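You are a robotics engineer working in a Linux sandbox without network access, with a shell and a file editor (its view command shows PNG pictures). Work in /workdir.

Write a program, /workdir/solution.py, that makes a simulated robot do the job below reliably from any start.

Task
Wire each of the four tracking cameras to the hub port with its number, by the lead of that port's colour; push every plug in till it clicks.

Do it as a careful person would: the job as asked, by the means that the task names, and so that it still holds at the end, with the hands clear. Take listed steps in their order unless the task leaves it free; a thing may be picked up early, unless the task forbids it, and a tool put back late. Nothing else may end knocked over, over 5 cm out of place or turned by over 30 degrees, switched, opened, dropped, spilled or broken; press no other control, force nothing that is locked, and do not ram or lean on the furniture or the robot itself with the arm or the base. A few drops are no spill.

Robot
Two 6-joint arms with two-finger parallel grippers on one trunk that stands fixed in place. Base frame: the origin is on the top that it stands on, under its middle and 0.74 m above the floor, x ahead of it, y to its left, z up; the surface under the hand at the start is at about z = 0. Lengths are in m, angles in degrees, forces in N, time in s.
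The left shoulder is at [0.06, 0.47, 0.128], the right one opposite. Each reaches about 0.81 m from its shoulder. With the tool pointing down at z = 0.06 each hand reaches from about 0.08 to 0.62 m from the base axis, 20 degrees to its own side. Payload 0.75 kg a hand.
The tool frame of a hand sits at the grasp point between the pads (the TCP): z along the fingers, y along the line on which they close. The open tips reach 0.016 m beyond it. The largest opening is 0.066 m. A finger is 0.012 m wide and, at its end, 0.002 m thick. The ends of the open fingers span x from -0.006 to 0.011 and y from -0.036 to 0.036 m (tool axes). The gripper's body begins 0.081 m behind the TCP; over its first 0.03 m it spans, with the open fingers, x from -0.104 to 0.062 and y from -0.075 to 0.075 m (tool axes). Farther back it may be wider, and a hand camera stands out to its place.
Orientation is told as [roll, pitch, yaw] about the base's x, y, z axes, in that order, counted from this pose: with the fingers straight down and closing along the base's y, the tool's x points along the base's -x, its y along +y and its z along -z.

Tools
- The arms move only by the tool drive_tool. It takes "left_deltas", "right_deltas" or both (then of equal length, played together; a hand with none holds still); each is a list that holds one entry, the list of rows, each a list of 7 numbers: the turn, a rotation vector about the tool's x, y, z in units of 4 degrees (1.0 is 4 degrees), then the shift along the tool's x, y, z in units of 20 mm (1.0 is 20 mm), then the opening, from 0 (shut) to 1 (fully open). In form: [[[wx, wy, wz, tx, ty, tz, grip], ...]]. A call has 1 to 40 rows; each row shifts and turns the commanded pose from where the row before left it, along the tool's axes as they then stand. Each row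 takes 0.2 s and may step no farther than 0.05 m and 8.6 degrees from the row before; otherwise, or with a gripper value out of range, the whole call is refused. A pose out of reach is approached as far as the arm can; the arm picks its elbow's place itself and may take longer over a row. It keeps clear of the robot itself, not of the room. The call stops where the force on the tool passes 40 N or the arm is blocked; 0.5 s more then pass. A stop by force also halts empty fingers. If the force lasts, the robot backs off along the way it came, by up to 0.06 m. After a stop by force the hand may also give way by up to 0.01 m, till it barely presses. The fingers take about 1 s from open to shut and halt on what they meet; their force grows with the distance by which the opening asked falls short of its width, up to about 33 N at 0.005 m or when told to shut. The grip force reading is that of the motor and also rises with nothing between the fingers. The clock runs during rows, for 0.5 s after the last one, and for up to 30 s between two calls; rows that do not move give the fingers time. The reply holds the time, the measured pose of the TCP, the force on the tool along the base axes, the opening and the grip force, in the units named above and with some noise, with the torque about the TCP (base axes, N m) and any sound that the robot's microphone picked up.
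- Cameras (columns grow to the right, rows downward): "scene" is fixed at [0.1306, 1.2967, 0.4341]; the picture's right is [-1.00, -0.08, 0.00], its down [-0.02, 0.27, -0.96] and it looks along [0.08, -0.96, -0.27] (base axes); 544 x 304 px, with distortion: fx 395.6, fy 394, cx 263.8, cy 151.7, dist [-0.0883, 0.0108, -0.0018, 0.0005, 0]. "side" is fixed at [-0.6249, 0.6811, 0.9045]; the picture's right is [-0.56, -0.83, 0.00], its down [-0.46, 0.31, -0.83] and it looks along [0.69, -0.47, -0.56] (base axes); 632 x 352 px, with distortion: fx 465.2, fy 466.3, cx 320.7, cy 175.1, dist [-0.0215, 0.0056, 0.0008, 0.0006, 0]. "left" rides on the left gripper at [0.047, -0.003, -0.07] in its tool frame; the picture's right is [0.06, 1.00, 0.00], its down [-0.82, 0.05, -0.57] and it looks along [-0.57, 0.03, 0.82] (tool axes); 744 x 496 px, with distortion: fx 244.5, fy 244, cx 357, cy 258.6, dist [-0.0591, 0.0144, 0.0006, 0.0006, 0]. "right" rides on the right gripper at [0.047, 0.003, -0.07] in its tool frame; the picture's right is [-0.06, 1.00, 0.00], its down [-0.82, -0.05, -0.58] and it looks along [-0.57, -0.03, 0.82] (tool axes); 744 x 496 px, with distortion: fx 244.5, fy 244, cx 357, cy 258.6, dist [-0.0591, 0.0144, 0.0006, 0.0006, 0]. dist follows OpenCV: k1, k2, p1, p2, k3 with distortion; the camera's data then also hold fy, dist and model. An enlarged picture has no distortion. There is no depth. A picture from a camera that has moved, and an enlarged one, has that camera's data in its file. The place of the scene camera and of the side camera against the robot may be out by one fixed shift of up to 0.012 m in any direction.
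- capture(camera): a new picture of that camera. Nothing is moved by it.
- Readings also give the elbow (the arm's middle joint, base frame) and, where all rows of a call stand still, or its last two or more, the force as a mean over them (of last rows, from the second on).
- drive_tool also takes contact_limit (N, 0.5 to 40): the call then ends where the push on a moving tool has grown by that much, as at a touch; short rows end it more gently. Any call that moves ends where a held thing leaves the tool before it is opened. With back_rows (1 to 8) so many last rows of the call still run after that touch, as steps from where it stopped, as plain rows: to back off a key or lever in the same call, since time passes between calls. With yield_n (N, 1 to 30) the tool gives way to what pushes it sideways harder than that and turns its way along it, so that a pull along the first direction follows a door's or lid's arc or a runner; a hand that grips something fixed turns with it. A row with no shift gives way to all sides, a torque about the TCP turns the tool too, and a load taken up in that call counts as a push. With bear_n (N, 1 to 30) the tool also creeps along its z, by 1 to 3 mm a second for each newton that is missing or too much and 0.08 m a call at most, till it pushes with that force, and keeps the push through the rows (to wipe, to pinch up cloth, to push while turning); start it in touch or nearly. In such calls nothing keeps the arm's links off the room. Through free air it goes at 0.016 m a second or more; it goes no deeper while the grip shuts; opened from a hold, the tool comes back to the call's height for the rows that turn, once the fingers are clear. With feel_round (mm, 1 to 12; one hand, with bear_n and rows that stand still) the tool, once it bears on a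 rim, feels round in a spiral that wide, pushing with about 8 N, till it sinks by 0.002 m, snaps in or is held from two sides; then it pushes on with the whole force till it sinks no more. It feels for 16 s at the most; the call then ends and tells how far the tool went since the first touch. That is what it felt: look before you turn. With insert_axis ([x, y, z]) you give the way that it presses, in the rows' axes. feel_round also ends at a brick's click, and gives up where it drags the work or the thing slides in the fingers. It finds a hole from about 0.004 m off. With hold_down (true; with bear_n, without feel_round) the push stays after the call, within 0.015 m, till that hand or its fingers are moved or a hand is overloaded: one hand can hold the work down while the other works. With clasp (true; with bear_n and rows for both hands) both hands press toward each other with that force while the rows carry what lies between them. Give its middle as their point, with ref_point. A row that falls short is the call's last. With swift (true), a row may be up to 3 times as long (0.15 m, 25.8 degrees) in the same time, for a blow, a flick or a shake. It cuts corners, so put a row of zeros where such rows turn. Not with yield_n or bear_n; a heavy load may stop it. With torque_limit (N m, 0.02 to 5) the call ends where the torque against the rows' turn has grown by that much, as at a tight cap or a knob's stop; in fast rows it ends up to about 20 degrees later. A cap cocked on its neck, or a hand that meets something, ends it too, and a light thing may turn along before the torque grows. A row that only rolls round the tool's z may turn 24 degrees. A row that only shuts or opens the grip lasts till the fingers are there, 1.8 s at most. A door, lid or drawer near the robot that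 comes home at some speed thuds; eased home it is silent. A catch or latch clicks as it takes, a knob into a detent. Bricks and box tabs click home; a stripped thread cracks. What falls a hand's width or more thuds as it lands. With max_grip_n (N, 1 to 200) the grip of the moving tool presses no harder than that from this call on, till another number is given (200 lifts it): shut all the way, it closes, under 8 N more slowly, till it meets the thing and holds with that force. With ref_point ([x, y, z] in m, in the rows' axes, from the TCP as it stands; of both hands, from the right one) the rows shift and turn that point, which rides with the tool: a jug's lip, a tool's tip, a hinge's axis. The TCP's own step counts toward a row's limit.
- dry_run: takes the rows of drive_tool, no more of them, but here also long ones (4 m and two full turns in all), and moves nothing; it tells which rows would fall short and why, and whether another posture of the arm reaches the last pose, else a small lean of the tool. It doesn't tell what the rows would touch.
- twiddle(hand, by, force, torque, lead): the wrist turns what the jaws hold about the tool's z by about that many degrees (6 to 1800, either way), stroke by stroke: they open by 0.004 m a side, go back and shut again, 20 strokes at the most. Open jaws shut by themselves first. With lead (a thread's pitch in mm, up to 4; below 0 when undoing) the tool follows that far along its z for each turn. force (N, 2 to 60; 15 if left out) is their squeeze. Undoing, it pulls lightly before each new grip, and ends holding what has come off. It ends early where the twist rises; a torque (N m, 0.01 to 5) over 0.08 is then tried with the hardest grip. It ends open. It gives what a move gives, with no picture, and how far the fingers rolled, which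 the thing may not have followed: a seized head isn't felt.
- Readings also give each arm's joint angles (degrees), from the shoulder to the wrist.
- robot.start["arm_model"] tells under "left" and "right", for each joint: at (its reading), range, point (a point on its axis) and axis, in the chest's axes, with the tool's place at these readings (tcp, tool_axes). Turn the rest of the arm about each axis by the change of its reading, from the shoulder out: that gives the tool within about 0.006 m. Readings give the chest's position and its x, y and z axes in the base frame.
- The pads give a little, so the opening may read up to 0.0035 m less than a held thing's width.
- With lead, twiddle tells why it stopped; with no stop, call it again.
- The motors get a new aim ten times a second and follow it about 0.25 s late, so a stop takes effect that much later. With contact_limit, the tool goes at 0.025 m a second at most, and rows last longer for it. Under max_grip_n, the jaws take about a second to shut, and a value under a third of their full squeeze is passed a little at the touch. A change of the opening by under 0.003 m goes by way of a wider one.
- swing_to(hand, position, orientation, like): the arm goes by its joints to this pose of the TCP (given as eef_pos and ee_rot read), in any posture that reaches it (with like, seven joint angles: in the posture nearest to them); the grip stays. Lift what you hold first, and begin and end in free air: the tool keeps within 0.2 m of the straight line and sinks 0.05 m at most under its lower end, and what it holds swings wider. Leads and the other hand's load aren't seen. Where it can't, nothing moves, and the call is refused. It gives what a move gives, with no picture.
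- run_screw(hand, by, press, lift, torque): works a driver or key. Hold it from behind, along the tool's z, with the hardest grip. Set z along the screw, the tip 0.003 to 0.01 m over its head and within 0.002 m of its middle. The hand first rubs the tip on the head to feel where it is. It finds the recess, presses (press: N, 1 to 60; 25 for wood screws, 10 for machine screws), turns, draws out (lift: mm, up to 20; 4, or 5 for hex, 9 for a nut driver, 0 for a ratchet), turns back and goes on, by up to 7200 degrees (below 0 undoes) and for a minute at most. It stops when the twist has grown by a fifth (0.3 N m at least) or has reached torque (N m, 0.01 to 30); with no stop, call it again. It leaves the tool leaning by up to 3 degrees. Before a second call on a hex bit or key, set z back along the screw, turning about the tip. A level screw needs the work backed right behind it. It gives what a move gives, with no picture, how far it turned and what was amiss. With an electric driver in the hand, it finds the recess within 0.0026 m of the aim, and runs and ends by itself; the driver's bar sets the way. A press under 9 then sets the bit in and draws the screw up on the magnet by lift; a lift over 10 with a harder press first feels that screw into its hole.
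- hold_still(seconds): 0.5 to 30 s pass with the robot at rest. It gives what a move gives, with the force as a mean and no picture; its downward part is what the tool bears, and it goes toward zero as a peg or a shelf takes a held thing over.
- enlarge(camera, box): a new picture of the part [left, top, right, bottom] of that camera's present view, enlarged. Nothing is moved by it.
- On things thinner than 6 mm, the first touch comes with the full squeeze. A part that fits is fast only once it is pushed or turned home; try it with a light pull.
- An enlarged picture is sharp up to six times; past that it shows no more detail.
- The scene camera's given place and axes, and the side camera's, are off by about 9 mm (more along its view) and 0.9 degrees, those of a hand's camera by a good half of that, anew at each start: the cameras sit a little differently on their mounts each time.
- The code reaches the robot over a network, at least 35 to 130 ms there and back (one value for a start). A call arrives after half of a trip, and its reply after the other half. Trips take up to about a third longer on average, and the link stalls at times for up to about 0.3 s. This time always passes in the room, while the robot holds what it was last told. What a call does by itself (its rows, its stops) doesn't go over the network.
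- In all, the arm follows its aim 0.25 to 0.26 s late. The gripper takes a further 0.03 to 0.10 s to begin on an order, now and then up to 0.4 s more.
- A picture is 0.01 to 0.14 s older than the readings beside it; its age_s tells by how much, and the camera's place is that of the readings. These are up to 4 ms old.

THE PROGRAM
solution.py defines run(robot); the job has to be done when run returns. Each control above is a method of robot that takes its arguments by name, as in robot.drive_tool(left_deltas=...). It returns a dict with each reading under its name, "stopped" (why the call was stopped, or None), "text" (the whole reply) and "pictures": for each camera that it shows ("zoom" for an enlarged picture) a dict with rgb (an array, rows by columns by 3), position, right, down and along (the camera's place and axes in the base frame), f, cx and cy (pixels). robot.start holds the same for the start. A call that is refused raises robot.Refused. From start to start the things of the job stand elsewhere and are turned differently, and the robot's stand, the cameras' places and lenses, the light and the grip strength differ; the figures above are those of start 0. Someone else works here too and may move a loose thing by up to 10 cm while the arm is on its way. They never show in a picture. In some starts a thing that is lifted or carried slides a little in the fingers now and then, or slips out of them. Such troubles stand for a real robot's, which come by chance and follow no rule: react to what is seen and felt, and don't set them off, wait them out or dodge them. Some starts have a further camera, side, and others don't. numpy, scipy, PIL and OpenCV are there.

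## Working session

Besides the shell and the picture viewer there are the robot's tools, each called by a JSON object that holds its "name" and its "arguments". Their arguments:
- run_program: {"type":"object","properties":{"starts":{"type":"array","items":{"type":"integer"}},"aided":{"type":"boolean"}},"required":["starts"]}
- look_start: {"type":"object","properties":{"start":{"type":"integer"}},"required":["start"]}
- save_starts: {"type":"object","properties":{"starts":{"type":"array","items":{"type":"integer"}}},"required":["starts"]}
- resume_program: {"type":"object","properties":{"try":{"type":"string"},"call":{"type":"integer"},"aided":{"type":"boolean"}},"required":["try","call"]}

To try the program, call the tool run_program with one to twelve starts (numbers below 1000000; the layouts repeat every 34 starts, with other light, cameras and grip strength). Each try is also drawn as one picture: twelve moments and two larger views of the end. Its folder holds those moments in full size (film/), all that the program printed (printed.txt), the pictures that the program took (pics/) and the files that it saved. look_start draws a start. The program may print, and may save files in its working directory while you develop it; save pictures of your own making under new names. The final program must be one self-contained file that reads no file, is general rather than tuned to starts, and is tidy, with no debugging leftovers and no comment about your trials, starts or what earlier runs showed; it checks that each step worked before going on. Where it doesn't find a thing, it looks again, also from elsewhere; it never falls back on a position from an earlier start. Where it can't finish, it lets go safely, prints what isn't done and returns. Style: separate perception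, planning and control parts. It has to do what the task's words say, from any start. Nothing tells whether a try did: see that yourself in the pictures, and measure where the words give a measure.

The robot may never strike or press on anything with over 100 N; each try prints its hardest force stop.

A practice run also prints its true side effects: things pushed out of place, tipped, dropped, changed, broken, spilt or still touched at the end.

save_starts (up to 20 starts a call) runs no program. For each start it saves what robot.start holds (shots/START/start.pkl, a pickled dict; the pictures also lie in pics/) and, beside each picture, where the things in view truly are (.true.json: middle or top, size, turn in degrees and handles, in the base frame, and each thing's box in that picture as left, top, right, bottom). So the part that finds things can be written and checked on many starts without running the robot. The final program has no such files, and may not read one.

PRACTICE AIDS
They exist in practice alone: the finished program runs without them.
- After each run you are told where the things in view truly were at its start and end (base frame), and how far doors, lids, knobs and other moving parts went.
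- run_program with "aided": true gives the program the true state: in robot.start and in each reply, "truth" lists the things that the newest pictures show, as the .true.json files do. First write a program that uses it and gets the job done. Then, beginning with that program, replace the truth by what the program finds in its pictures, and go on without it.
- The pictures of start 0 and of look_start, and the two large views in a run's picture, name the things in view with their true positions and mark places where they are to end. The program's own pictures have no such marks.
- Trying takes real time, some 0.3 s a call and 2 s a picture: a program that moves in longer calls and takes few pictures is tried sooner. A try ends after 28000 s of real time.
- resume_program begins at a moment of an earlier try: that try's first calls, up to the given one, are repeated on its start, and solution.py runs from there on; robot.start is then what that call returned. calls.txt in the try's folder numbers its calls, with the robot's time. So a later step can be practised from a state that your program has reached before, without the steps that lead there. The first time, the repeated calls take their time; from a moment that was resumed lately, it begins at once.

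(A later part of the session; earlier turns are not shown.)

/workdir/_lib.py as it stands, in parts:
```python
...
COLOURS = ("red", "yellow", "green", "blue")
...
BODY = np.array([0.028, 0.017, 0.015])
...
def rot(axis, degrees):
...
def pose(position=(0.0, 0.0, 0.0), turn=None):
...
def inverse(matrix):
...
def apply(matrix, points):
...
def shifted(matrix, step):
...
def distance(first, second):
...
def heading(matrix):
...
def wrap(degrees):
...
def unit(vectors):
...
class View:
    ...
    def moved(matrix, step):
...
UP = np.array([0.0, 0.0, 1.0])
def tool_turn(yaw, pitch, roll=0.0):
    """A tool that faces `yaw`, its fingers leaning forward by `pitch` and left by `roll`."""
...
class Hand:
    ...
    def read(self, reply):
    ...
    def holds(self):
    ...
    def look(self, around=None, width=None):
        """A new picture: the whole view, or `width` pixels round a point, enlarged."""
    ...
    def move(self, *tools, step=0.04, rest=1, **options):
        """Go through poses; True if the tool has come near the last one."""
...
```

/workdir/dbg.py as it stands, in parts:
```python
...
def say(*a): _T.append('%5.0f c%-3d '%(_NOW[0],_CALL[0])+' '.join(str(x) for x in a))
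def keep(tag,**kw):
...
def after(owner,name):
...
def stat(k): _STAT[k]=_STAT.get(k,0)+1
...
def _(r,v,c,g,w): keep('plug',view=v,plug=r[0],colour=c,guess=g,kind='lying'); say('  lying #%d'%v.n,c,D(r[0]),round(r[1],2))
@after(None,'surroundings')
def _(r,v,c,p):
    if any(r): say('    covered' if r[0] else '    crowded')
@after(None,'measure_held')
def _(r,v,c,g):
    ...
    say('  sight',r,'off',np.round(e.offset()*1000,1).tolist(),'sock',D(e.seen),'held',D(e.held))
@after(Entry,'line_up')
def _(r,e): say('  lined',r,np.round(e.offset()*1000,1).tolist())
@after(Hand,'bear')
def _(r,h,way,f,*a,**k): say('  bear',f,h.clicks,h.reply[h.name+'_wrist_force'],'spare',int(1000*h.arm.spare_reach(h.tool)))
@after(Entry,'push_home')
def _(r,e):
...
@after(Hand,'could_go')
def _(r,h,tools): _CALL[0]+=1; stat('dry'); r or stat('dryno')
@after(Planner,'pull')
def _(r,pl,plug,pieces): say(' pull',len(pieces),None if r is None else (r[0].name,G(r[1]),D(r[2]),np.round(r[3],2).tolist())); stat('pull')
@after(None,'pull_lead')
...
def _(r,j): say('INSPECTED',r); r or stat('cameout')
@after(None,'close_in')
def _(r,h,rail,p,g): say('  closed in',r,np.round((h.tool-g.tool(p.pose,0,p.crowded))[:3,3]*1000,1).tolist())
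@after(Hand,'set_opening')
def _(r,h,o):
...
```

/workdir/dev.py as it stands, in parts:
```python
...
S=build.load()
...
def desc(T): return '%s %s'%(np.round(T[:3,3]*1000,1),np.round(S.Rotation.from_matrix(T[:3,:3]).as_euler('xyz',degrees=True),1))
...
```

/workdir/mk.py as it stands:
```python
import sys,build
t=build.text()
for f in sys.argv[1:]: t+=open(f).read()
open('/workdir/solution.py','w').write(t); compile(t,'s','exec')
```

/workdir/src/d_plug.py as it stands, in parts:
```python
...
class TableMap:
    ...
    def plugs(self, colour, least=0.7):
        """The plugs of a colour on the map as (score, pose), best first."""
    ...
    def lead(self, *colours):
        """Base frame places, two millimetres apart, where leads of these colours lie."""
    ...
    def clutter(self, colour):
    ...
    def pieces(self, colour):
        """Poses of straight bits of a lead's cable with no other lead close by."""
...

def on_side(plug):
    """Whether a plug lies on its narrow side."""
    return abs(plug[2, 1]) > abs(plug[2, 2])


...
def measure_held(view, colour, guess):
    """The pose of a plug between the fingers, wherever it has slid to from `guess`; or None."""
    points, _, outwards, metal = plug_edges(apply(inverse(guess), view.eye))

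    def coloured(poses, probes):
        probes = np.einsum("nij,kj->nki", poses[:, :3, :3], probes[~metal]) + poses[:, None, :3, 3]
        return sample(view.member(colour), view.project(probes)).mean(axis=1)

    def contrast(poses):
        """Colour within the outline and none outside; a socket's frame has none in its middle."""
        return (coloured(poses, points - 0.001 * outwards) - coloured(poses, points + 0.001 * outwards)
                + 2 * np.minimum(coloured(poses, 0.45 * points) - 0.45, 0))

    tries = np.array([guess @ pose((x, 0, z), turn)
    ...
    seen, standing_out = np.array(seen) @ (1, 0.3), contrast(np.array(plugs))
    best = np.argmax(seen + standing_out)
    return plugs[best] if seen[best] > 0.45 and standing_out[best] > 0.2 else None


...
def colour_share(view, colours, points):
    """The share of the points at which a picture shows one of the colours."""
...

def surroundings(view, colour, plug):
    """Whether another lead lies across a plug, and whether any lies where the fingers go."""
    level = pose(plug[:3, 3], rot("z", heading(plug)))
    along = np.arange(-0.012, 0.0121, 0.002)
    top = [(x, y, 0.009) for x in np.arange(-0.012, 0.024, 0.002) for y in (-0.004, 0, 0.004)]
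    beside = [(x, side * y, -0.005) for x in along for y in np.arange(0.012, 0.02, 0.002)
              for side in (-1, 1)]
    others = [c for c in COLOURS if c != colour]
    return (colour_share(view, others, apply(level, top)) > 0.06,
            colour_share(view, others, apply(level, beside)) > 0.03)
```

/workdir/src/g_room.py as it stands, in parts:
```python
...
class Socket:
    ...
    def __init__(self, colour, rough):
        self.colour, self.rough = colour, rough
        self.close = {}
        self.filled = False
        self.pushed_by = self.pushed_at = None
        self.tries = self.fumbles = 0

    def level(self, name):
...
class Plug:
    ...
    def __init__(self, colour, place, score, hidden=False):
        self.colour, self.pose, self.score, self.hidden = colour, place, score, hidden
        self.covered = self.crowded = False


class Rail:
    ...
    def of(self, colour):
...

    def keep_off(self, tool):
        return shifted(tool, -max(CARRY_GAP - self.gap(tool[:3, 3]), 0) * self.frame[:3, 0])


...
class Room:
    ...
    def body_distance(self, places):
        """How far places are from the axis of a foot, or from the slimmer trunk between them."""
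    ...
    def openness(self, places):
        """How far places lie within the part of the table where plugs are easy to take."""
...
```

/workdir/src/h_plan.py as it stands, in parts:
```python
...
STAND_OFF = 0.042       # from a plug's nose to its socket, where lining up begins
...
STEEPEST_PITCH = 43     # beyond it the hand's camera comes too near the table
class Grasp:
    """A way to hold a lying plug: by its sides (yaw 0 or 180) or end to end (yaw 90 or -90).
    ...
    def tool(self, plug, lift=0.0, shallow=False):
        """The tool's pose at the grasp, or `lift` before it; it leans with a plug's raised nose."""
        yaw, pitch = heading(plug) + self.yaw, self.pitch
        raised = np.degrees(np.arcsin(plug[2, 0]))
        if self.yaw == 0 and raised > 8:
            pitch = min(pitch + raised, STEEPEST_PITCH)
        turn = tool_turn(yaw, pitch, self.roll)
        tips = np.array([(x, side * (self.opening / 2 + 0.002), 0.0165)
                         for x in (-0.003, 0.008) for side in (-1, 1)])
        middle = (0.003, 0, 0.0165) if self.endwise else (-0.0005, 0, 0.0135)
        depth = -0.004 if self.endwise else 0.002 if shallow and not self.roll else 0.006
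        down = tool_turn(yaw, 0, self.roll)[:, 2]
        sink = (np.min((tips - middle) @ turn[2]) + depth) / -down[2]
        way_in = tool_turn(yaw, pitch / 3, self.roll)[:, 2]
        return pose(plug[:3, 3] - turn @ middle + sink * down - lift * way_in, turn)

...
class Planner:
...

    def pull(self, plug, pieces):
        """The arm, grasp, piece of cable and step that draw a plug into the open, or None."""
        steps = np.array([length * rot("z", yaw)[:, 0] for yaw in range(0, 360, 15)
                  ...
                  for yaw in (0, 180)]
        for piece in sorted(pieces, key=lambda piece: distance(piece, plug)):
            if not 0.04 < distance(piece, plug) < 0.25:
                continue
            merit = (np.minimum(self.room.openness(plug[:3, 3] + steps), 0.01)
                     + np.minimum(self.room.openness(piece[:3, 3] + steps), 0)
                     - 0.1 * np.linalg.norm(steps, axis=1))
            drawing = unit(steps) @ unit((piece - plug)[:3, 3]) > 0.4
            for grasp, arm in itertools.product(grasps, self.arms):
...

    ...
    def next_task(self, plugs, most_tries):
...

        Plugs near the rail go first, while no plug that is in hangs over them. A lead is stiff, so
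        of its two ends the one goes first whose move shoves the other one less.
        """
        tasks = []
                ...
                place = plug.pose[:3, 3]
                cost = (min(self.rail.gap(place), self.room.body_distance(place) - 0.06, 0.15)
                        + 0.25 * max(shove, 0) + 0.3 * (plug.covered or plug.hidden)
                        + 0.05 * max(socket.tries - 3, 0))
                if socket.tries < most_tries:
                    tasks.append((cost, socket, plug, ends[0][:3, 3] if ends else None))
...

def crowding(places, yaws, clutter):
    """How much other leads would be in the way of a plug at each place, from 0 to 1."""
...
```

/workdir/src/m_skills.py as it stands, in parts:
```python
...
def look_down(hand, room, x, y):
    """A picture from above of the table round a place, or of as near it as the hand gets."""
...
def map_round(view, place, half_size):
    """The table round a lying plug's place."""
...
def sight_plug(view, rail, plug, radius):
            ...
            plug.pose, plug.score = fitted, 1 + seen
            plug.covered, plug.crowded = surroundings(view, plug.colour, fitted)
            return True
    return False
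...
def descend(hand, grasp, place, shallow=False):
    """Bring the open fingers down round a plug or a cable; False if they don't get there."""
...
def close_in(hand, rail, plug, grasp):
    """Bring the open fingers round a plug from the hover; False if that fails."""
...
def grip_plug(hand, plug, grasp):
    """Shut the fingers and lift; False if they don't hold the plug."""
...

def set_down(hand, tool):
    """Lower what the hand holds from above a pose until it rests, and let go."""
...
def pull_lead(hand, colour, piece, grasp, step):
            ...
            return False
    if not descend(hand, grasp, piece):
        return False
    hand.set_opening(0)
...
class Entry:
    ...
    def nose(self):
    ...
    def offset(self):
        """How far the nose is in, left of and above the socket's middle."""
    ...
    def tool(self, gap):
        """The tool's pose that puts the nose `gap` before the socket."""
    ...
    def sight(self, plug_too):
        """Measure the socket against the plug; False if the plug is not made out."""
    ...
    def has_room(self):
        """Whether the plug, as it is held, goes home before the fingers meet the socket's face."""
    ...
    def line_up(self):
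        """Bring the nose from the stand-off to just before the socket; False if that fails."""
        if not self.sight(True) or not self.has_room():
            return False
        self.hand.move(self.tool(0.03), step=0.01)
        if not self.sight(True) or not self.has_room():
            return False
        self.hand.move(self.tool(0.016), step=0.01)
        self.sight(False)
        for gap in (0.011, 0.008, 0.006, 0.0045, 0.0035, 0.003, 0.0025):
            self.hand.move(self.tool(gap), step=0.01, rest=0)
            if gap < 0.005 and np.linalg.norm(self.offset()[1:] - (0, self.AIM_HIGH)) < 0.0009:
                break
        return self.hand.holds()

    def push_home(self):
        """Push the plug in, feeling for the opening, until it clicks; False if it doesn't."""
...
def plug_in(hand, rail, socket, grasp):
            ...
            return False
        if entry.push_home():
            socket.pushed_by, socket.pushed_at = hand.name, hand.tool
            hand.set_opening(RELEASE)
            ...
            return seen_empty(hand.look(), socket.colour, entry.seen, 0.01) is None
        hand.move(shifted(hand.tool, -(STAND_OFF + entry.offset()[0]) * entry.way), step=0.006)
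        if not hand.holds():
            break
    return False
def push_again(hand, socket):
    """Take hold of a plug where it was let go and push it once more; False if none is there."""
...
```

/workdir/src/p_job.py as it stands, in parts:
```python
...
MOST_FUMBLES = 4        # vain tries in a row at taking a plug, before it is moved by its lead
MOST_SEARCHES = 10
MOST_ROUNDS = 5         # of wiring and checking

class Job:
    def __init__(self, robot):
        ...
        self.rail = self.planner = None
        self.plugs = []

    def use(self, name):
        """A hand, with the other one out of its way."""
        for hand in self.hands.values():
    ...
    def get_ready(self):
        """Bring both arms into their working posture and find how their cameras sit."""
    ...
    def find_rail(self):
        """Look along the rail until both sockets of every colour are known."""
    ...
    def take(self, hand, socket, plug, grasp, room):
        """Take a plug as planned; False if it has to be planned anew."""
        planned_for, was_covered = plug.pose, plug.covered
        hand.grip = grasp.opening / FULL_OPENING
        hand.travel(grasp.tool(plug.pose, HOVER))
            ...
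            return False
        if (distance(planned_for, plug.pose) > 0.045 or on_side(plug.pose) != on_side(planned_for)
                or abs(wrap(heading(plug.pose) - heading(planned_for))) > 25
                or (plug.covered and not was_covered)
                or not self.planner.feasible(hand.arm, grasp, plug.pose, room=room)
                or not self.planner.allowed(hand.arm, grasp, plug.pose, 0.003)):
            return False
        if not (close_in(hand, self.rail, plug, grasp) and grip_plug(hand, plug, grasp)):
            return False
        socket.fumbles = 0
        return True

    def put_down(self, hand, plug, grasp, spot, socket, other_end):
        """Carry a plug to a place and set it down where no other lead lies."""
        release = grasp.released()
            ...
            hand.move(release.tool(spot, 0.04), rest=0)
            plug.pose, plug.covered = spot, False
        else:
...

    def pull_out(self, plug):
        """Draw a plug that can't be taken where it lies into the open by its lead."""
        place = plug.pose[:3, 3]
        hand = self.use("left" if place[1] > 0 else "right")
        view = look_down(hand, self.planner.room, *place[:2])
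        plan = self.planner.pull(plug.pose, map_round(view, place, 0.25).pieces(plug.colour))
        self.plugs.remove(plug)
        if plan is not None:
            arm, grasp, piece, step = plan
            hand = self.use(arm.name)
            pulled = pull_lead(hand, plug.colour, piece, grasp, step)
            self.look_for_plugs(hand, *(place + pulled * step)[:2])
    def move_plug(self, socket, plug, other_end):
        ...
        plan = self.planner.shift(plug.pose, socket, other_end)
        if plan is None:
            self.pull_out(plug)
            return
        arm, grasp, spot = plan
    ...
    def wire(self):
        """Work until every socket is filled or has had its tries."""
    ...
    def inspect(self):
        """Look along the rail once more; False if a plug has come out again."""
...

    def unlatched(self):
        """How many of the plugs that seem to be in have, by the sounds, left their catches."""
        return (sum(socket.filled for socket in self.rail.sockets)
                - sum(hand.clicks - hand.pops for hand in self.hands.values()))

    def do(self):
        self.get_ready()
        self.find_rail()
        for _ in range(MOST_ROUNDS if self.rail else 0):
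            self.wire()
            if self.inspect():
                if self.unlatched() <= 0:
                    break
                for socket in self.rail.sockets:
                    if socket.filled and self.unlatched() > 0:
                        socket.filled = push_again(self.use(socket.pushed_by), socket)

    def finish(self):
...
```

```bash
cd /workdir && python3 - <<'E'
def sub(f,a,b):
    s=open(f).read(); assert s.count(a)==1,(f,a,s.count(a)); open(f,'w').write(s.replace(a,b))
# 1 grasp in the plug's frame
sub('src/h_plan.py','''        yaw, pitch = heading(plug) + self.yaw, self.pitch
        raised = np.degrees(np.arcsin(plug[2, 0]))
        if self.yaw == 0 and raised > 8:
            pitch = min(pitch + raised, STEEPEST_PITCH)
        turn = tool_turn(yaw, pitch, self.roll)
''','''        yaw, pitch, roll = heading(plug) + self.yaw, self.pitch, self.roll
        if not self.endwise:
            tilts = np.degrees(np.arcsin(plug[2, :2])) * (1 if self.yaw == 0 else -1)
            raised, rolled = np.where(np.abs(tilts) > (8, 12), tilts, 0)
            pitch = np.clip(pitch + raised, min(pitch, 0), STEEPEST_PITCH)
            roll = np.clip(roll + rolled, -20, 20)
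        turn = tool_turn(yaw, pitch, roll)
''')
sub('src/h_plan.py','''0.002 if shallow and not self.roll else 0.006
        down = tool_turn(yaw, 0, self.roll)[:, 2]''','''0.002 if shallow and not roll else 0.006
        down = tool_turn(yaw, 0, roll)[:, 2]''')
sub('src/h_plan.py','way_in = tool_turn(yaw, pitch / 3, self.roll)','way_in = tool_turn(yaw, pitch / 3, roll)')
sub('src/h_plan.py','''"""The tool's pose at the grasp, or `lift` before it; it leans with a plug's raised nose."""''','''"""The tool's pose at the grasp, or `lift` before it; it leans with a tilted plug."""''')
# 2 pull
sub('src/h_plan.py','''    def pull(self, plug, pieces):
        """The arm, grasp, piece of cable and step that draw a plug into the open, or None."""''','''    def pull(self, plug, pieces, clutter):
        """The arm, grasp, piece of cable and step that draw a plug into the open, or None."""''')
sub('src/h_plan.py','''        for piece in sorted(pieces, key=lambda piece: distance(piece, plug)):
            if not 0.04 < distance(piece, plug) < 0.25:
                continue
            merit = (np.minimum(self.room.openness(plug[:3, 3] + steps), 0.01)
                     + np.minimum(self.room.openness(piece[:3, 3] + steps), 0)
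                     - 0.1 * np.linalg.norm(steps, axis=1))
''','''        ends = plug[:3, 3] + steps
        gain = (np.minimum(self.room.openness(ends), 0.01) - 0.1 * np.linalg.norm(steps, axis=1)
                - 0.04 * crowding(ends, np.full(len(ends), heading(plug)), clutter))
        for piece in pieces:
            if not 0.04 < distance(piece, plug) < 0.25:
                continue
            merit = gain + np.minimum(self.room.openness(piece[:3, 3] + steps), 0)
''')
sub('src/d_plug.py','''def on_side(plug):''','''def follow(pieces, plug):
    """Those pieces of cable that follow on from a plug, in their order."""
    tail = plug @ pose((-0.045, 0, 0))
    chain, ahead = [plug], [piece for piece in pieces if distance(piece, tail) < 0.11]
    while ahead and len(chain) < 40:
        tail = min(ahead, key=lambda piece: distance(piece, tail))
        way = tail[:3, 0] * np.sign(tail[:3, 0] @ (tail - chain[-1])[:3, 3])
        chain.append(tail)
        ahead = [piece for piece in pieces if 0.005 < distance(piece, tail) < 0.07
                 and unit((piece - tail)[:3, 3]) @ way > 0.8 and abs(piece[:3, 0] @ way) > 0.6]
    return chain[1:]


def on_side(plug):''')
sub('src/d_plug.py','''def surroundings(view, colour, plug):
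    """Whether another lead lies across a plug, and whether any lies where the fingers go."""
    level = pose(plug[:3, 3], rot("z", heading(plug)))
    along = np.arange(-0.012, 0.0121, 0.002)
    top = [(x, y, 0.009) for x in np.arange(-0.012, 0.024, 0.002) for y in (-0.004, 0, 0.004)]
    beside = [(x, side * y, -0.005) for x in along for y in np.arange(0.012, 0.02, 0.002)
              for side in (-1, 1)]
    others = [c for c in COLOURS if c != colour]
    return (colour_share(view, others, apply(level, top)) > 0.06,
            colour_share(view, others, apply(level, beside)) > 0.03)
''','''def leads_across(view, colour, plug, ahead):
    """The colours of the other leads that lie across a plug, up to `ahead` of its middle."""
    top = [apply(plug, (x, 0, 0)) + (0, 0, 0.007 if x < BODY[0] / 2 else 0.004)
           + y * unit(np.cross((0, 0, 1), plug[:3, 0]))
           for x in np.arange(-0.011, ahead, 0.002) for y in (-0.004, 0, 0.004)]
    return [c for c in COLOURS if c != colour and colour_share(view, [c], np.array(top)) > 0.07]


def lead_beside(view, colour, plug):
    """Whether another lead lies where the fingers go."""
    beside = [(x, side * y, -0.005) for x in np.arange(-0.012, 0.0121, 0.002)
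              for y in np.arange(0.012, 0.02, 0.002) for side in (-1, 1)]
    places = apply(pose(plug[:3, 3], rot("z", heading(plug))), beside)
    return colour_share(view, [c for c in COLOURS if c != colour], places) > 0.03
''')
sub('src/m_skills.py','''            plug.covered, plug.crowded = surroundings(view, plug.colour, fitted)
''','''            plug.covers = leads_across(view, plug.colour, fitted, 0.022)
            plug.crowded = lead_beside(view, plug.colour, fitted)
''')
sub('src/g_room.py','''        self.covered = self.crowded = False
''','''        self.covers, self.crowded = [], False
''')
sub('src/g_room.py','''        self.filled = False
        self.pushed_by = self.pushed_at = None
        self.tries = self.fumbles = 0
''','''        self.filled = self.disturbed = False
        self.pushed_by = self.pushed_at = None
        self.tries = self.fumbles = self.pulls = 0
''')
# 4 held
sub('src/d_plug.py','''    best = np.argmax(seen + standing_out)
''','''    best = np.argmax(seen + standing_out + 0.15 * (np.arange(len(plugs)) == 0))
''')
sub('src/m_skills.py','''        """Bring the nose from the stand-off to just before the socket; False if that fails."""
        if not self.sight(True) or not self.has_room():
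            return False
        self.hand.move(self.tool(0.03), step=0.01)
        if not self.sight(True) or not self.has_room():
            return False
        self.hand.move(self.tool(0.016), step=0.01)
        self.sight(False)
        for gap in (0.011, 0.008, 0.006, 0.0045, 0.0035, 0.003, 0.0025):
            self.hand.move(self.tool(gap), step=0.01, rest=0)
            if gap < 0.005 and np.linalg.norm(self.offset()[1:] - (0, self.AIM_HIGH)) < 0.0009:
                break
        return self.hand.holds()
''','''        """Come from the stand-off to near the socket; False if the plug is badly held."""
        for gap in (0.03, 0.016):
            if not self.sight(True) or not self.has_room():
                return False
            self.hand.move(self.tool(gap), step=0.01)
        self.sight(False)
        return self.hand.holds()

    def approach(self):
        """Bring the nose to just before the socket's middle; False if it doesn't settle there."""
        for gap in (0.011, 0.008, 0.006, 0.0045, 0.0035, 0.003, 0.0025):
            self.hand.move(self.tool(gap), step=0.01, rest=0)
            error = np.linalg.norm(self.offset()[1:] - (0, self.AIM_HIGH))
            if gap < 0.005 and error < 0.0009:
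                break
        return error < 0.0025
''')
sub('src/m_skills.py','''        if entry.push_home():
''','''        if entry.approach() and entry.push_home():
''')
sub('src/m_skills.py','''        hand.move(shifted(hand.tool, -(STAND_OFF + entry.offset()[0]) * entry.way), step=0.006)
        if not hand.holds():
''','''        rail.disturb(socket.rough, 0.07)
        hand.move(shifted(hand.tool, -(0.025 + entry.offset()[0]) * entry.way), step=0.006, rest=0)
        hand.move(entry.tool(STAND_OFF), step=0.015)
        if not hand.holds():
''')
sub('src/g_room.py','''    def keep_off(self, tool):''','''    def disturb(self, place, radius):
        """Note that the plugs that are in round a pose may have been pushed or tugged at."""
        for socket in self.sockets:
            socket.disturbed |= socket.filled and distance(socket.rough, place) < radius

    def keep_off(self, tool):''')
# 3 trapped lead
sub('src/m_skills.py','''def set_down(hand, tool):''','''def lift_alone(hand, plug, grasp):
    """Check that no other lead has come up with a plug; if one has, put both back."""
    taken_at = grasp.tool(plug.pose, 0, plug.crowded)
    plug.covers = leads_across(hand.look(), plug.colour,
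                               hand.tool @ inverse(taken_at) @ plug.pose, 0.01)
    if plug.covers:
        set_down(hand, taken_at)
    return not plug.covers


def set_down(hand, tool):''')
sub('src/m_skills.py','''    if not descend(hand, grasp, piece):
''','''    if not descend(hand, grasp, shifted(piece, -0.004 * UP)):
''')
sub('src/p_job.py','''        planned_for, was_covered = plug.pose, plug.covered
''','''        planned_for, was_covered = plug.pose, bool(plug.covers)
        careful = socket.pulls < MOST_PULLS
''')
sub('src/p_job.py','''        if (distance(planned_for, plug.pose) > 0.045 or on_side(plug.pose) != on_side(planned_for)
                or abs(wrap(heading(plug.pose) - heading(planned_for))) > 25
                or (plug.covered and not was_covered)
''','''        if plug.covers and careful:
            socket.fumbles = MOST_FUMBLES * was_covered
            return False
        if (distance(planned_for, plug.pose) > 0.045 or on_side(plug.pose) != on_side(planned_for)
                or abs(wrap(heading(plug.pose) - heading(planned_for))) > 25
''')
sub('src/p_job.py','''        if not (close_in(hand, self.rail, plug, grasp) and grip_plug(hand, plug, grasp)):
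            return False
        socket.fumbles = 0
        return True
''','''        self.rail.disturb(plug.pose, 0.11)
        if not (close_in(hand, self.rail, plug, grasp) and grip_plug(hand, plug, grasp)):
            return False
        alone = not careful or lift_alone(hand, plug, grasp)
        socket.fumbles = 0 if alone else MOST_FUMBLES
        return alone
''')
sub('src/p_job.py','plug.pose, plug.covered = spot, False','plug.pose, plug.covers = spot, []')
sub('src/p_job.py','''    def pull_out(self, plug):
        """Draw a plug that can't be taken where it lies into the open by its lead."""
        place = plug.pose[:3, 3]
        hand = self.use("left" if place[1] > 0 else "right")
        view = look_down(hand, self.planner.room, *place[:2])
        plan = self.planner.pull(plug.pose, map_round(view, place, 0.25).pieces(plug.colour))
        self.plugs.remove(plug)
        if plan is not None:
            arm, grasp, piece, step = plan
            hand = self.use(arm.name)
''','''    def pull_out(self, socket, plug):
        """Draw a plug that can't be taken where it lies into the open by its lead."""
        socket.fumbles, socket.pulls = 0, socket.pulls + 1
        place = np.r_[plug.pose[:2, 3], np.clip(plug.pose[2, 3], 0, BODY[2] / 2)]
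        hand = self.use("left" if place[1] > 0 else "right")
        table = map_round(look_down(hand, self.planner.room, *place[:2]), place, 0.25)
        plan = self.planner.pull(plug.pose, follow(table.pieces(plug.colour), plug.pose),
                                 table.clutter(plug.colour))
        self.plugs.remove(plug)
        if plan is not None:
            arm, grasp, piece, step = plan
            hand = self.use(arm.name)
            self.rail.disturb(piece, 0.11)
''')
sub('src/p_job.py','''        if plan is None:
            self.pull_out(plug)
''','''        if plan is None:
            self.pull_out(socket, plug)
''')
sub('src/p_job.py','''            socket.fumbles = 0
            self.pull_out(plug)
            return
        direct = self.planner.direct(plug.pose, socket)
''','''            self.pull_out(socket, plug)
            return
        direct = self.planner.direct(plug.pose, socket) if socket.fumbles < MOST_FUMBLES - 1 else None
''')
sub('src/p_job.py','''MOST_SEARCHES = 10
''','''MOST_PULLS = 5          # at a lead, before its plug is taken even with another lead across it
MOST_SEARCHES = 10
''')
sub('src/p_job.py','''    def unlatched(self):
        """How many of the plugs that seem to be in have, by the sounds, left their catches."""
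        return (sum(socket.filled for socket in self.rail.sockets)
                - sum(hand.clicks - hand.pops for hand in self.hands.values()))

    def do(self):
        self.get_ready()
        self.find_rail()
        for _ in range(MOST_ROUNDS if self.rail else 0):
            self.wire()
            if self.inspect():
                if self.unlatched() <= 0:
                    break
                for socket in self.rail.sockets:
                    if socket.filled and self.unlatched() > 0:
                        socket.filled = push_again(self.use(socket.pushed_by), socket)
''','''    def secure(self):
        """Push those plugs once more that may have been loosened; False if there were any."""
        pops = sum(hand.pops for hand in self.hands.values())
        doubtful = [socket for socket in self.rail.sockets
                    if socket.filled and (socket.disturbed or pops > self.pops_seen_to)]
        self.pops_seen_to = pops
        for socket in doubtful:
            socket.filled, socket.disturbed = push_again(self.use(socket.pushed_by), socket), False
        return not doubtful

    def do(self):
        self.get_ready()
        self.find_rail()
        for _ in range(MOST_ROUNDS if self.rail else 0):
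            self.wire()
            if self.inspect() and self.secure():
                break
''')
sub('src/p_job.py','''        self.plugs = []

    def use''','''        self.plugs = []
        self.pops_seen_to = 0

    def use''')
sub('src/p_job.py','MOST_ROUNDS = 5 ','MOST_ROUNDS = 6 ')
# 7 order
sub('src/h_plan.py','''                cost = (min(self.rail.gap(place), self.room.body_distance(place) - 0.06, 0.15)
                        + 0.25 * max(shove, 0) + 0.3 * (plug.covered or plug.hidden)
                        + 0.05 * max(socket.tries - 3, 0))
''','''                waits = (plug.hidden
                         or any(not s.filled for c in plug.covers for s in self.rail.of(c))
                         or any(self.rail.gap(p.pose[:3, 3]) < min(0.09, self.rail.gap(place))
                                and abs((p.pose - socket.rough)[1, 3]) < 0.08 for p in plugs))
                cost = (min(self.rail.gap(place), self.room.body_distance(place) - 0.06, 0.15)
                        + 0.25 * max(shove, 0) + 0.3 * waits
                        - 0.15 * (socket.tries > 0) + 0.05 * max(socket.tries - 4, 0))
''')
sub('src/h_plan.py','''        Plugs near the rail go first, while no plug that is in hangs over them. A lead is stiff, so
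        of its two ends the one goes first whose move shoves the other one less.
''','''        What is begun is finished. Plugs near the rail go first, while no plug that is in hangs over
        them, and a plug waits for a lead across it that is yet to be moved. A lead is stiff, so of
        its two ends the one goes first whose move shoves the other one less.
''')
s=open('dbg.py').read()
s=s.replace('''@after(None,'surroundings')
def _(r,v,c,p):
    if any(r): say('    covered' if r[0] else '    crowded')
''','''@after(None,'leads_across')
def _(r,v,c,p,ahead):
    if r: say('    covered' if ahead>0.02 else '    TRAPPED #%d'%v.n,r); stat('covered' if ahead>0.02 else 'trapped')
    if ahead<0.02: keep('plug',view=v,plug=p,colour=c,guess=p,kind='lifted')
''')
s=s.replace('''@after(Entry,'line_up')
def _(r,e): say('  lined',r,np.round(e.offset()*1000,1).tolist())''','''@after(Entry,'line_up')
def _(r,e):
    if not r: say('  lined False'); stat('badhold')
@after(Entry,'approach')
def _(r,e): say('  lined',r,np.round(e.offset()*1000,1).tolist()); r or stat('unsettled')''')
s=s.replace("def _(r,pl,plug,pieces):","def _(r,pl,plug,pieces,cl):")
s=s.replace("@after(Hand,'set_opening')","@after(None,'close_in')\ndef _(r,*a): r or stat('closefail')\n@after(Hand,'set_opening')")
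s=s.replace("stat('dry'); r or stat('dryno')","None")
open('dbg.py','w').write(s)
E
cat > t16.py <<'E'
from dev import *
# the tool's y must be the plug's y, and the pitch between them the nominal one
for yaw in (0,180):
    g=S.Grasp(yaw,25)
    for r,p in ((0,0),(18,0),(0,-15),(0,15),(-18,15)):
        P=S.pose((.2,0,.01),S.rot('z',30)@S.rot('y',p)@S.rot('x',r))
        print(yaw,r,p,desc(S.inverse(g.tool(P))@P))
E
python3 t16.py; python3 t14.py 018_start0 018_start19 020_start5 | cut -c1-200
```

```text
0 0 0 [-0.4  0.  13.8] [-180.  -25. -180.]
0 18 0 [ 1.8  0.  18.5] [180. -25. 180.]
0 0 -15 [ 0.6  0.  14.8] [-180.  -25. -180.]
0 0 15 [-0.8  0.  12. ] [-180.  -25. -180.]
0 -18 15 [ 0.1  0.  16.9] [-179.2  -24.3  175.1]
180 0 0 [-0.4  0.  13.8] [180.  25.   0.]
180 18 0 [ 1.8  0.  18.5] [180.  25.   0.]
180 0 -15 [-0.8  0.  12. ] [180.  25.   0.]
180 0 15 [ 0.6  0.  14.8] [180.  25.   0.]
180 -18 15 [ 3.9 -0.  18.7] [176.7  25.6  -4.9]
018_start0 50 yellow old [-1.5 -0.1 13.2] [ 179.8  -25.  -179. ] new [ 0.1 -0.  11.3] [-179.8  -12.2 -179.6] [0.42 1.  ] 7.6
018_start0 86 red old [-0.   0.  14.3] [-180.  -31. -180.] new [ 0.3  0.2 13. ] [ 178.5  -35.9 -179. ] [0.57 0.  ] 1.4
018_start19 63 red old [-1.9  0.3 15.2] [-179.7  -27.3 -180. ] new None 0 None
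018_start19 68 red old [ 1.4  0.2 13.4] [ 179.1  -24.7 -179.5] new [ 0.8  0.3 13.6] [ 179.1  -27.2 -179.4] [0.4  0.86] 1.1
018_start19 108 red old [-17.7  -0.3  16.6] [ 177.4  -52.  -178. ] new [ 5.   0.3 11.6] [ 178.8  -28.4 -179.1] [0.5 1. ] 4.4
018_start19 109 red old [-20.3  -0.1  12.2] [ 177.3  -49.3 -177.2] new [-21.2  -0.2  10.3] [ 176.   -55.7 -176.8] [0.34 0.  ] 1.1
018_start19 111 red old [-20.3  -0.1  12.2] [ 177.3  -49.3 -177.2] new None 0 None
020_start5 72 red old [ 0.8  0.  14.9] [-180.  -42.  180.] new None 0 None
020_start5 138 blue old [10.4 -0.4 20.7] [-179.   -51.2  178.6] new [ 4.3 -0.3 13.5] [-179.7  -32.4  179.1] [0.41 0.58] 18.0
020_start5 141 blue old [13.1 -0.1 16.1] [ 173.5  -57.9 -173.1] new None 0 None
020_start5 183 blue old [-0.4  0.1 13.4] [-179.9  -27.6  178.6] new [ 0.9 -0.2 15.5] [-179.5  -43.1  179.9] [0.57 0.  ] 9.6
020_start5 247 red old [1.7 0.5 9.7] [-179.1    2.5  178.5] new [ 1.2  0.2 13.3] [-179.2  -22.3  179.6] [0.42 1.  ] 14.4
0.32137560844421387 90
```

```bash
cd /workdir && python3 mk.py dbg.py && python3 -m pyflakes solution.py 2>/dev/null | head
```

```text
(no output)
```

{"name": "run_program", "arguments": {"starts": [5,6,7,8,9,10,11,12]}}

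```text
start 5: the program ran to its end; ended at 611 s after 444 calls; force stops 2, the hardest at 40 N; side effects: none; picture: runs/021_start5/film.png
truly, at the start (base frame, m): blue lead middle [0.282, -0.133, 0.004]; blue plug middle [0.286, 0.184, 0.008], turned 5.0 degrees; blue plug middle [0.273, -0.453, 0.008], turned 178.0 degrees; red lead middle [0.199, 0.01, 0.003]; red plug middle [0.203, 0.332, 0.008], turned -1.0 degrees; red plug middle [0.197, -0.311, 0.008], turned 179.0 degrees; green lead middle [0.315, 0.16, 0.005]; green plug middle [0.321, 0.479, 0.008], turned 0.0 degrees; green plug middle [0.363, -0.151, 0.008], turned -156.0 degrees; yellow lead middle [0.351, -0.059, 0.003]; yellow plug middle [0.389, 0.26, 0.008], turned -7.0 degrees; yellow plug middle [0.312, -0.378, 0.008], turned 173.0 degrees
truly, at the end (base frame, m): blue lead middle [0.308, -0.155, 0.016]; blue plug middle [0.411, -0.055, 0.035], turned -91.0 degrees; blue plug middle [0.411, -0.195, 0.035], turned -89.0 degrees; red lead middle [0.25, 0.153, 0.013]; red plug middle [0.412, 0.235, 0.034], turned -90.0 degrees; red plug middle [0.411, 0.095, 0.034], turned -90.0 degrees; green lead middle [0.287, 0.147, 0.012]; green plug middle [0.411, 0.365, 0.034], turned -90.0 degrees; green plug middle [0.411, -0.005, 0.034], turned -89.0 degrees; yellow lead middle [0.273, -0.149, 0.013]; yellow plug middle [0.411, 0.045, 0.034], turned -90.0 degrees; yellow plug middle [0.411, -0.325, 0.034], turned -90.0 degrees
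{'search': 1, 'take': 23, 'down': 6, 'thud': 1, 'forcestop': 3, 'miss': 2, 'badhold': 1, 'in': 8}

start 6: the program ran to its end; ended at 1410 s after 940 calls; force stops 0; side effects: none; picture: runs/021_start6/film.png
truly, at the start (base frame, m): blue lead middle [0.252, -0.047, 0.003]; blue plug middle [0.24, 0.274, 0.008], turned 2.0 degrees; blue plug middle [0.264, -0.368, 0.008], turned -178.0 degrees; red lead middle [0.379, 0.22, 0.004]; red plug middle [0.407, 0.54, 0.008], turned -5.0 degrees; red plug middle [0.38, -0.097, 0.008], turned -172.0 degrees; green lead middle [0.343, -0.036, 0.003]; green plug middle [0.341, 0.282, 0.008], turned -4.0 degrees; green plug middle [0.352, -0.356, 0.008], turned -178.0 degrees; yellow lead middle [0.408, 0.101, 0.003]; yellow plug middle [0.447, 0.421, 0.008], turned -7.0 degrees; yellow plug middle [0.366, -0.217, 0.008], turned 169.0 degrees
truly, at the end (base frame, m): blue lead middle [0.302, -0.043, 0.015]; blue plug middle [0.461, -0.005, 0.034], turned -91.0 degrees; blue plug middle [0.461, -0.145, 0.035], turned -88.0 degrees; red lead middle [0.269, 0.128, 0.01]; red plug middle [0.461, 0.285, 0.034], turned -90.0 degrees; red plug middle [0.135, -0.054, 0.011], turned 26.0 degrees; green lead middle [0.321, 0.225, 0.012]; green plug middle [0.461, 0.415, 0.033], turned -90.0 degrees; green plug middle [0.461, 0.045, 0.034], turned -90.0 degrees; yellow lead middle [0.298, 0.102, 0.016]; yellow plug middle [0.461, 0.095, 0.035], turned -91.0 degrees; yellow plug middle [0.172, -0.083, 0.011], turned -33.0 degrees
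Not done: the red lead has 1 of its 2 plugs in.
Not done: the yellow lead has 1 of its 2 plugs in.
{'search': 2, 'take': 68, 'down': 20, 'in': 7, 'pop': 1, 'badhold': 2, 'closefail': 8, 'pull': 4, 'gripfail': 8, 'cameout': 1, 'covered': 4, 'again': 6, 'short': 1}

start 7: the program ran to its end; ended at 492 s after 367 calls; force stops 1, the hardest at 40 N; side effects: none; picture: runs/021_start7/film.png
truly, at the start (base frame, m): blue lead middle [0.172, 0.009, 0.003]; blue plug middle [0.171, 0.33, 0.008], turned 0.0 degrees; blue plug middle [0.172, -0.313, 0.008], turned -180.0 degrees; red lead middle [0.35, 0.163, 0.003]; red plug middle [0.34, 0.484, 0.008], turned 2.0 degrees; red plug middle [0.362, -0.158, 0.008], turned -178.0 degrees; green lead middle [0.261, -0.018, 0.003]; green plug middle [0.252, 0.303, 0.008], turned 2.0 degrees; green plug middle [0.271, -0.34, 0.008], turned -178.0 degrees; yellow lead middle [0.387, 0.068, 0.003]; yellow plug middle [0.383, 0.39, 0.008], turned 1.0 degrees; yellow plug middle [0.389, -0.253, 0.008], turned -179.0 degrees
truly, at the end (base frame, m): blue lead middle [0.247, -0.129, 0.014]; blue plug middle [0.411, -0.055, 0.035], turned -90.0 degrees; blue plug middle [0.411, -0.195, 0.034], turned -90.0 degrees; red lead middle [0.253, 0.151, 0.012]; red plug middle [0.411, 0.235, 0.034], turned -90.0 degrees; red plug middle [0.411, 0.095, 0.034], turned -90.0 degrees; green lead middle [0.268, 0.182, 0.016]; green plug middle [0.411, 0.365, 0.034], turned -90.0 degrees; green plug middle [0.411, -0.005, 0.035], turned -90.0 degrees; yellow lead middle [0.279, -0.115, 0.013]; yellow plug middle [0.411, 0.045, 0.034], turned -92.0 degrees; yellow plug middle [0.411, -0.325, 0.034], turned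 -90.0 degrees
{'search': 1, 'take': 19, 'down': 4, 'in': 8, 'badhold': 1, 'forcestop': 1}

start 8: the program ran to its end; ended at 1098 s after 733 calls; force stops 2, the hardest at 40 N; side effects: none; picture: runs/021_start8/film.png
truly, at the start (base frame, m): blue lead middle [0.183, 0.092, 0.003]; blue plug middle [0.207, 0.412, 0.008], turned -4.0 degrees; blue plug middle [0.158, -0.229, 0.008], turned 176.0 degrees; red lead middle [0.396, 0.16, 0.003]; red plug middle [0.38, 0.482, 0.008], turned 3.0 degrees; red plug middle [0.416, -0.16, 0.008], turned -177.0 degrees; green lead middle [0.445, -0.05, 0.003]; green plug middle [0.431, 0.271, 0.008], turned 7.0 degrees; green plug middle [0.453, -0.372, 0.008], turned -178.0 degrees; yellow lead middle [0.417, 0.027, 0.003]; yellow plug middle [0.411, 0.349, 0.008], turned 1.0 degrees; yellow plug middle [0.424, -0.294, 0.008], turned -180.0 degrees
truly, at the end (base frame, m): blue lead middle [0.299, -0.093, 0.015]; blue plug middle [0.461, -0.055, 0.034], turned -90.0 degrees; blue plug middle [0.461, -0.195, 0.035], turned -89.0 degrees; red lead middle [0.311, 0.036, 0.012]; red plug middle [0.461, 0.235, 0.034], turned 90.0 degrees; red plug middle [0.243, -0.086, 0.011], turned -27.0 degrees; green lead middle [0.334, 0.171, 0.013]; green plug middle [0.461, 0.365, 0.033], turned -91.0 degrees; green plug middle [0.461, -0.006, 0.034], turned -88.0 degrees; yellow lead middle [0.32, -0.131, 0.013]; yellow plug middle [0.461, 0.045, 0.034], turned -91.0 degrees; yellow plug middle [0.461, -0.325, 0.033], turned -91.0 degrees
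Not done: the red lead has 1 of its 2 plugs in.
{'search': 4, 'take': 45, 'down': 8, 'in': 8, 'forcestop': 2, 'miss': 1, 'heldfail': 1, 'badhold': 1, 'short': 2, 'gripfail': 6, 'pull': 3, 'pullfail': 1, 'out': 1, 'closefail': 5, 'pop': 1, 'cameout': 1, 'again': 7}

start 9: the program ran to its end; ended at 677 s after 468 calls; force stops 1, the hardest at 40 N; side effects: none; picture: runs/021_start9/film.png
truly, at the start (base frame, m): blue lead middle [0.151, 0.037, 0.003]; blue plug middle [0.165, 0.359, 0.008], turned -2.0 degrees; blue plug middle [0.137, -0.284, 0.008], turned 178.0 degrees; red lead middle [0.284, 0.109, 0.004]; red plug middle [0.228, 0.424, 0.008], turned 13.0 degrees; red plug middle [0.363, -0.195, 0.008], turned -152.0 degrees; green lead middle [0.268, -0.054, 0.004]; green plug middle [0.294, 0.265, 0.008], turned -7.0 degrees; green plug middle [0.249, -0.375, 0.008], turned 176.0 degrees; yellow lead middle [0.322, 0.054, 0.003]; yellow plug middle [0.315, 0.371, 0.008], turned 5.0 degrees; yellow plug middle [0.33, -0.262, 0.008], turned -165.0 degrees
truly, at the end (base frame, m): blue lead middle [0.247, -0.132, 0.014]; blue plug middle [0.411, -0.055, 0.035], turned -90.0 degrees; blue plug middle [0.411, -0.195, 0.034], turned -89.0 degrees; red lead middle [0.253, 0.165, 0.013]; red plug middle [0.411, 0.235, 0.034], turned -90.0 degrees; red plug middle [0.411, 0.095, 0.034], turned -90.0 degrees; green lead middle [0.269, 0.183, 0.013]; green plug middle [0.411, 0.365, 0.034], turned -90.0 degrees; green plug middle [0.411, -0.005, 0.034], turned -90.0 degrees; yellow lead middle [0.272, -0.134, 0.012]; yellow plug middle [0.411, 0.045, 0.034], turned -90.0 degrees; yellow plug middle [0.411, -0.325, 0.034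], turned -90.0 degrees
{'search': 1, 'take': 19, 'miss': 4, 'badhold': 2, 'down': 5, 'in': 8, 'gripfail': 1, 'short': 4, 'forcestop': 1, 'again': 1}

start 10: the program ran to its end; ended at 549 s after 388 calls; force stops 0; side effects: none; picture: runs/021_start10/film.png
truly, at the start (base frame, m): blue lead middle [0.133, -0.004, 0.003]; blue plug middle [0.104, 0.316, 0.008], turned 5.0 degrees; blue plug middle [0.161, -0.325, 0.008], turned -175.0 degrees; red lead middle [0.219, -0.059, 0.004]; red plug middle [0.149, 0.251, 0.008], turned 9.0 degrees; red plug middle [0.25, -0.373, 0.008], turned 177.0 degrees; green lead middle [0.243, 0.045, 0.003]; green plug middle [0.273, 0.363, 0.008], turned -6.0 degrees; green plug middle [0.203, -0.273, 0.008], turned 178.0 degrees; yellow lead middle [0.353, -0.097, 0.003]; yellow plug middle [0.368, 0.224, 0.008], turned -3.0 degrees; yellow plug middle [0.337, -0.418, 0.008], turned 177.0 degrees
truly, at the end (base frame, m): blue lead middle [0.251, -0.098, 0.014]; blue plug middle [0.411, -0.055, 0.034], turned -90.0 degrees; blue plug middle [0.411, -0.195, 0.034], turned -90.0 degrees; red lead middle [0.251, 0.177, 0.014]; red plug middle [0.411, 0.235, 0.034], turned -91.0 degrees; red plug middle [0.411, 0.095, 0.034], turned -89.0 degrees; green lead middle [0.269, 0.18, 0.013]; green plug middle [0.412, 0.365, 0.034], turned -90.0 degrees; green plug middle [0.411, -0.005, 0.035], turned -90.0 degrees; yellow lead middle [0.268, -0.138, 0.012]; yellow plug middle [0.411, 0.045, 0.034], turned -90.0 degrees; yellow plug middle [0.411, -0.325, 0.034], turned -90.0 degrees
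{'search': 1, 'take': 16, 'miss': 2, 'short': 2, 'badhold': 1, 'down': 4, 'in': 8}

start 11: the program ran to its end; ended at 762 s after 538 calls; force stops 2, the hardest at 40 N; side effects: none; picture: runs/021_start11/film.png
truly, at the start (base frame, m): blue lead middle [0.311, 0.075, 0.004]; blue plug middle [0.334, 0.395, 0.008], turned -3.0 degrees; blue plug middle [0.252, -0.239, 0.008], turned 160.0 degrees; red lead middle [0.283, -0.116, 0.003]; red plug middle [0.249, 0.199, 0.008], turned -1.0 degrees; red plug middle [0.327, -0.431, 0.008], turned -173.0 degrees; green lead middle [0.414, 0.094, 0.004]; green plug middle [0.427, 0.411, 0.008], turned 2.0 degrees; green plug middle [0.362, -0.22, 0.008], turned 171.0 degrees; yellow lead middle [0.435, -0.084, 0.003]; yellow plug middle [0.403, 0.226, 0.008], turned 20.0 degrees; yellow plug middle [0.427, -0.401, 0.008], turned -176.0 degrees
truly, at the end (base frame, m): blue lead middle [0.297, -0.176, 0.015]; blue plug middle [0.461, -0.105, 0.035], turned -90.0 degrees; blue plug middle [0.461, -0.245, 0.034], turned -90.0 degrees; red lead middle [0.371, 0.013, 0.028]; red plug middle [0.461, 0.184, 0.034], turned -89.0 degrees; red plug middle [0.461, 0.045, 0.034], turned -90.0 degrees; green lead middle [0.321, 0.127, 0.011]; green plug middle [0.461, 0.315, 0.034], turned -90.0 degrees; green plug middle [0.461, -0.055, 0.034], turned -90.0 degrees; yellow lead middle [0.317, -0.19, 0.012]; yellow plug middle [0.461, -0.005, 0.034], turned -89.0 degrees; yellow plug middle [0.461, -0.375, 0.034], turned -90.0 degrees
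{'search': 1, 'take': 27, 'down': 8, 'in': 8, 'miss': 5, 'short': 3, 'badhold': 3, 'forcestop': 2, 'heldfail': 1, 'again': 1}

start 12: the program ran to its end; ended at 917 s after 616 calls; force stops 0; side effects: none; picture: runs/021_start12/film.png
truly, at the start (base frame, m): blue lead middle [0.13, -0.035, 0.003]; blue plug middle [0.112, 0.286, 0.008], turned 3.0 degrees; blue plug middle [0.149, -0.356, 0.008], turned -177.0 degrees; red lead middle [0.307, 0.126, 0.003]; red plug middle [0.319, 0.447, 0.008], turned -2.0 degrees; red plug middle [0.3, -0.195, 0.008], turned 178.0 degrees; green lead middle [0.258, 0.02, 0.003]; green plug middle [0.253, 0.341, 0.008], turned 1.0 degrees; green plug middle [0.266, -0.302, 0.008], turned -179.0 degrees; yellow lead middle [0.358, -0.06, 0.003]; yellow plug middle [0.316, 0.259, 0.01], turned 11.0 degrees; yellow plug middle [0.396, -0.379, 0.008], turned -169.0 degrees
truly, at the end (base frame, m): blue lead middle [0.301, -0.036, 0.015]; blue plug middle [0.411, -0.054, 0.034], turned -91.0 degrees; blue plug middle [0.411, -0.195, 0.034], turned -91.0 degrees; red lead middle [0.262, 0.128, 0.014]; red plug middle [0.411, 0.235, 0.034], turned -90.0 degrees; red plug middle [0.411, 0.094, 0.034], turned -89.0 degrees; green lead middle [0.27, 0.181, 0.012]; green plug middle [0.411, 0.365, 0.034], turned -90.0 degrees; green plug middle [0.411, -0.005, 0.034], turned -91.0 degrees; yellow lead middle [0.28, -0.11, 0.013]; yellow plug middle [0.411, 0.045, 0.034], turned -91.0 degrees; yellow plug middle [0.411, -0.325, 0.034], turned -90.0 degrees
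{'search': 1, 'take': 27, 'down': 10, 'in': 8, 'miss': 9, 'badhold': 6, 'short': 2}
```

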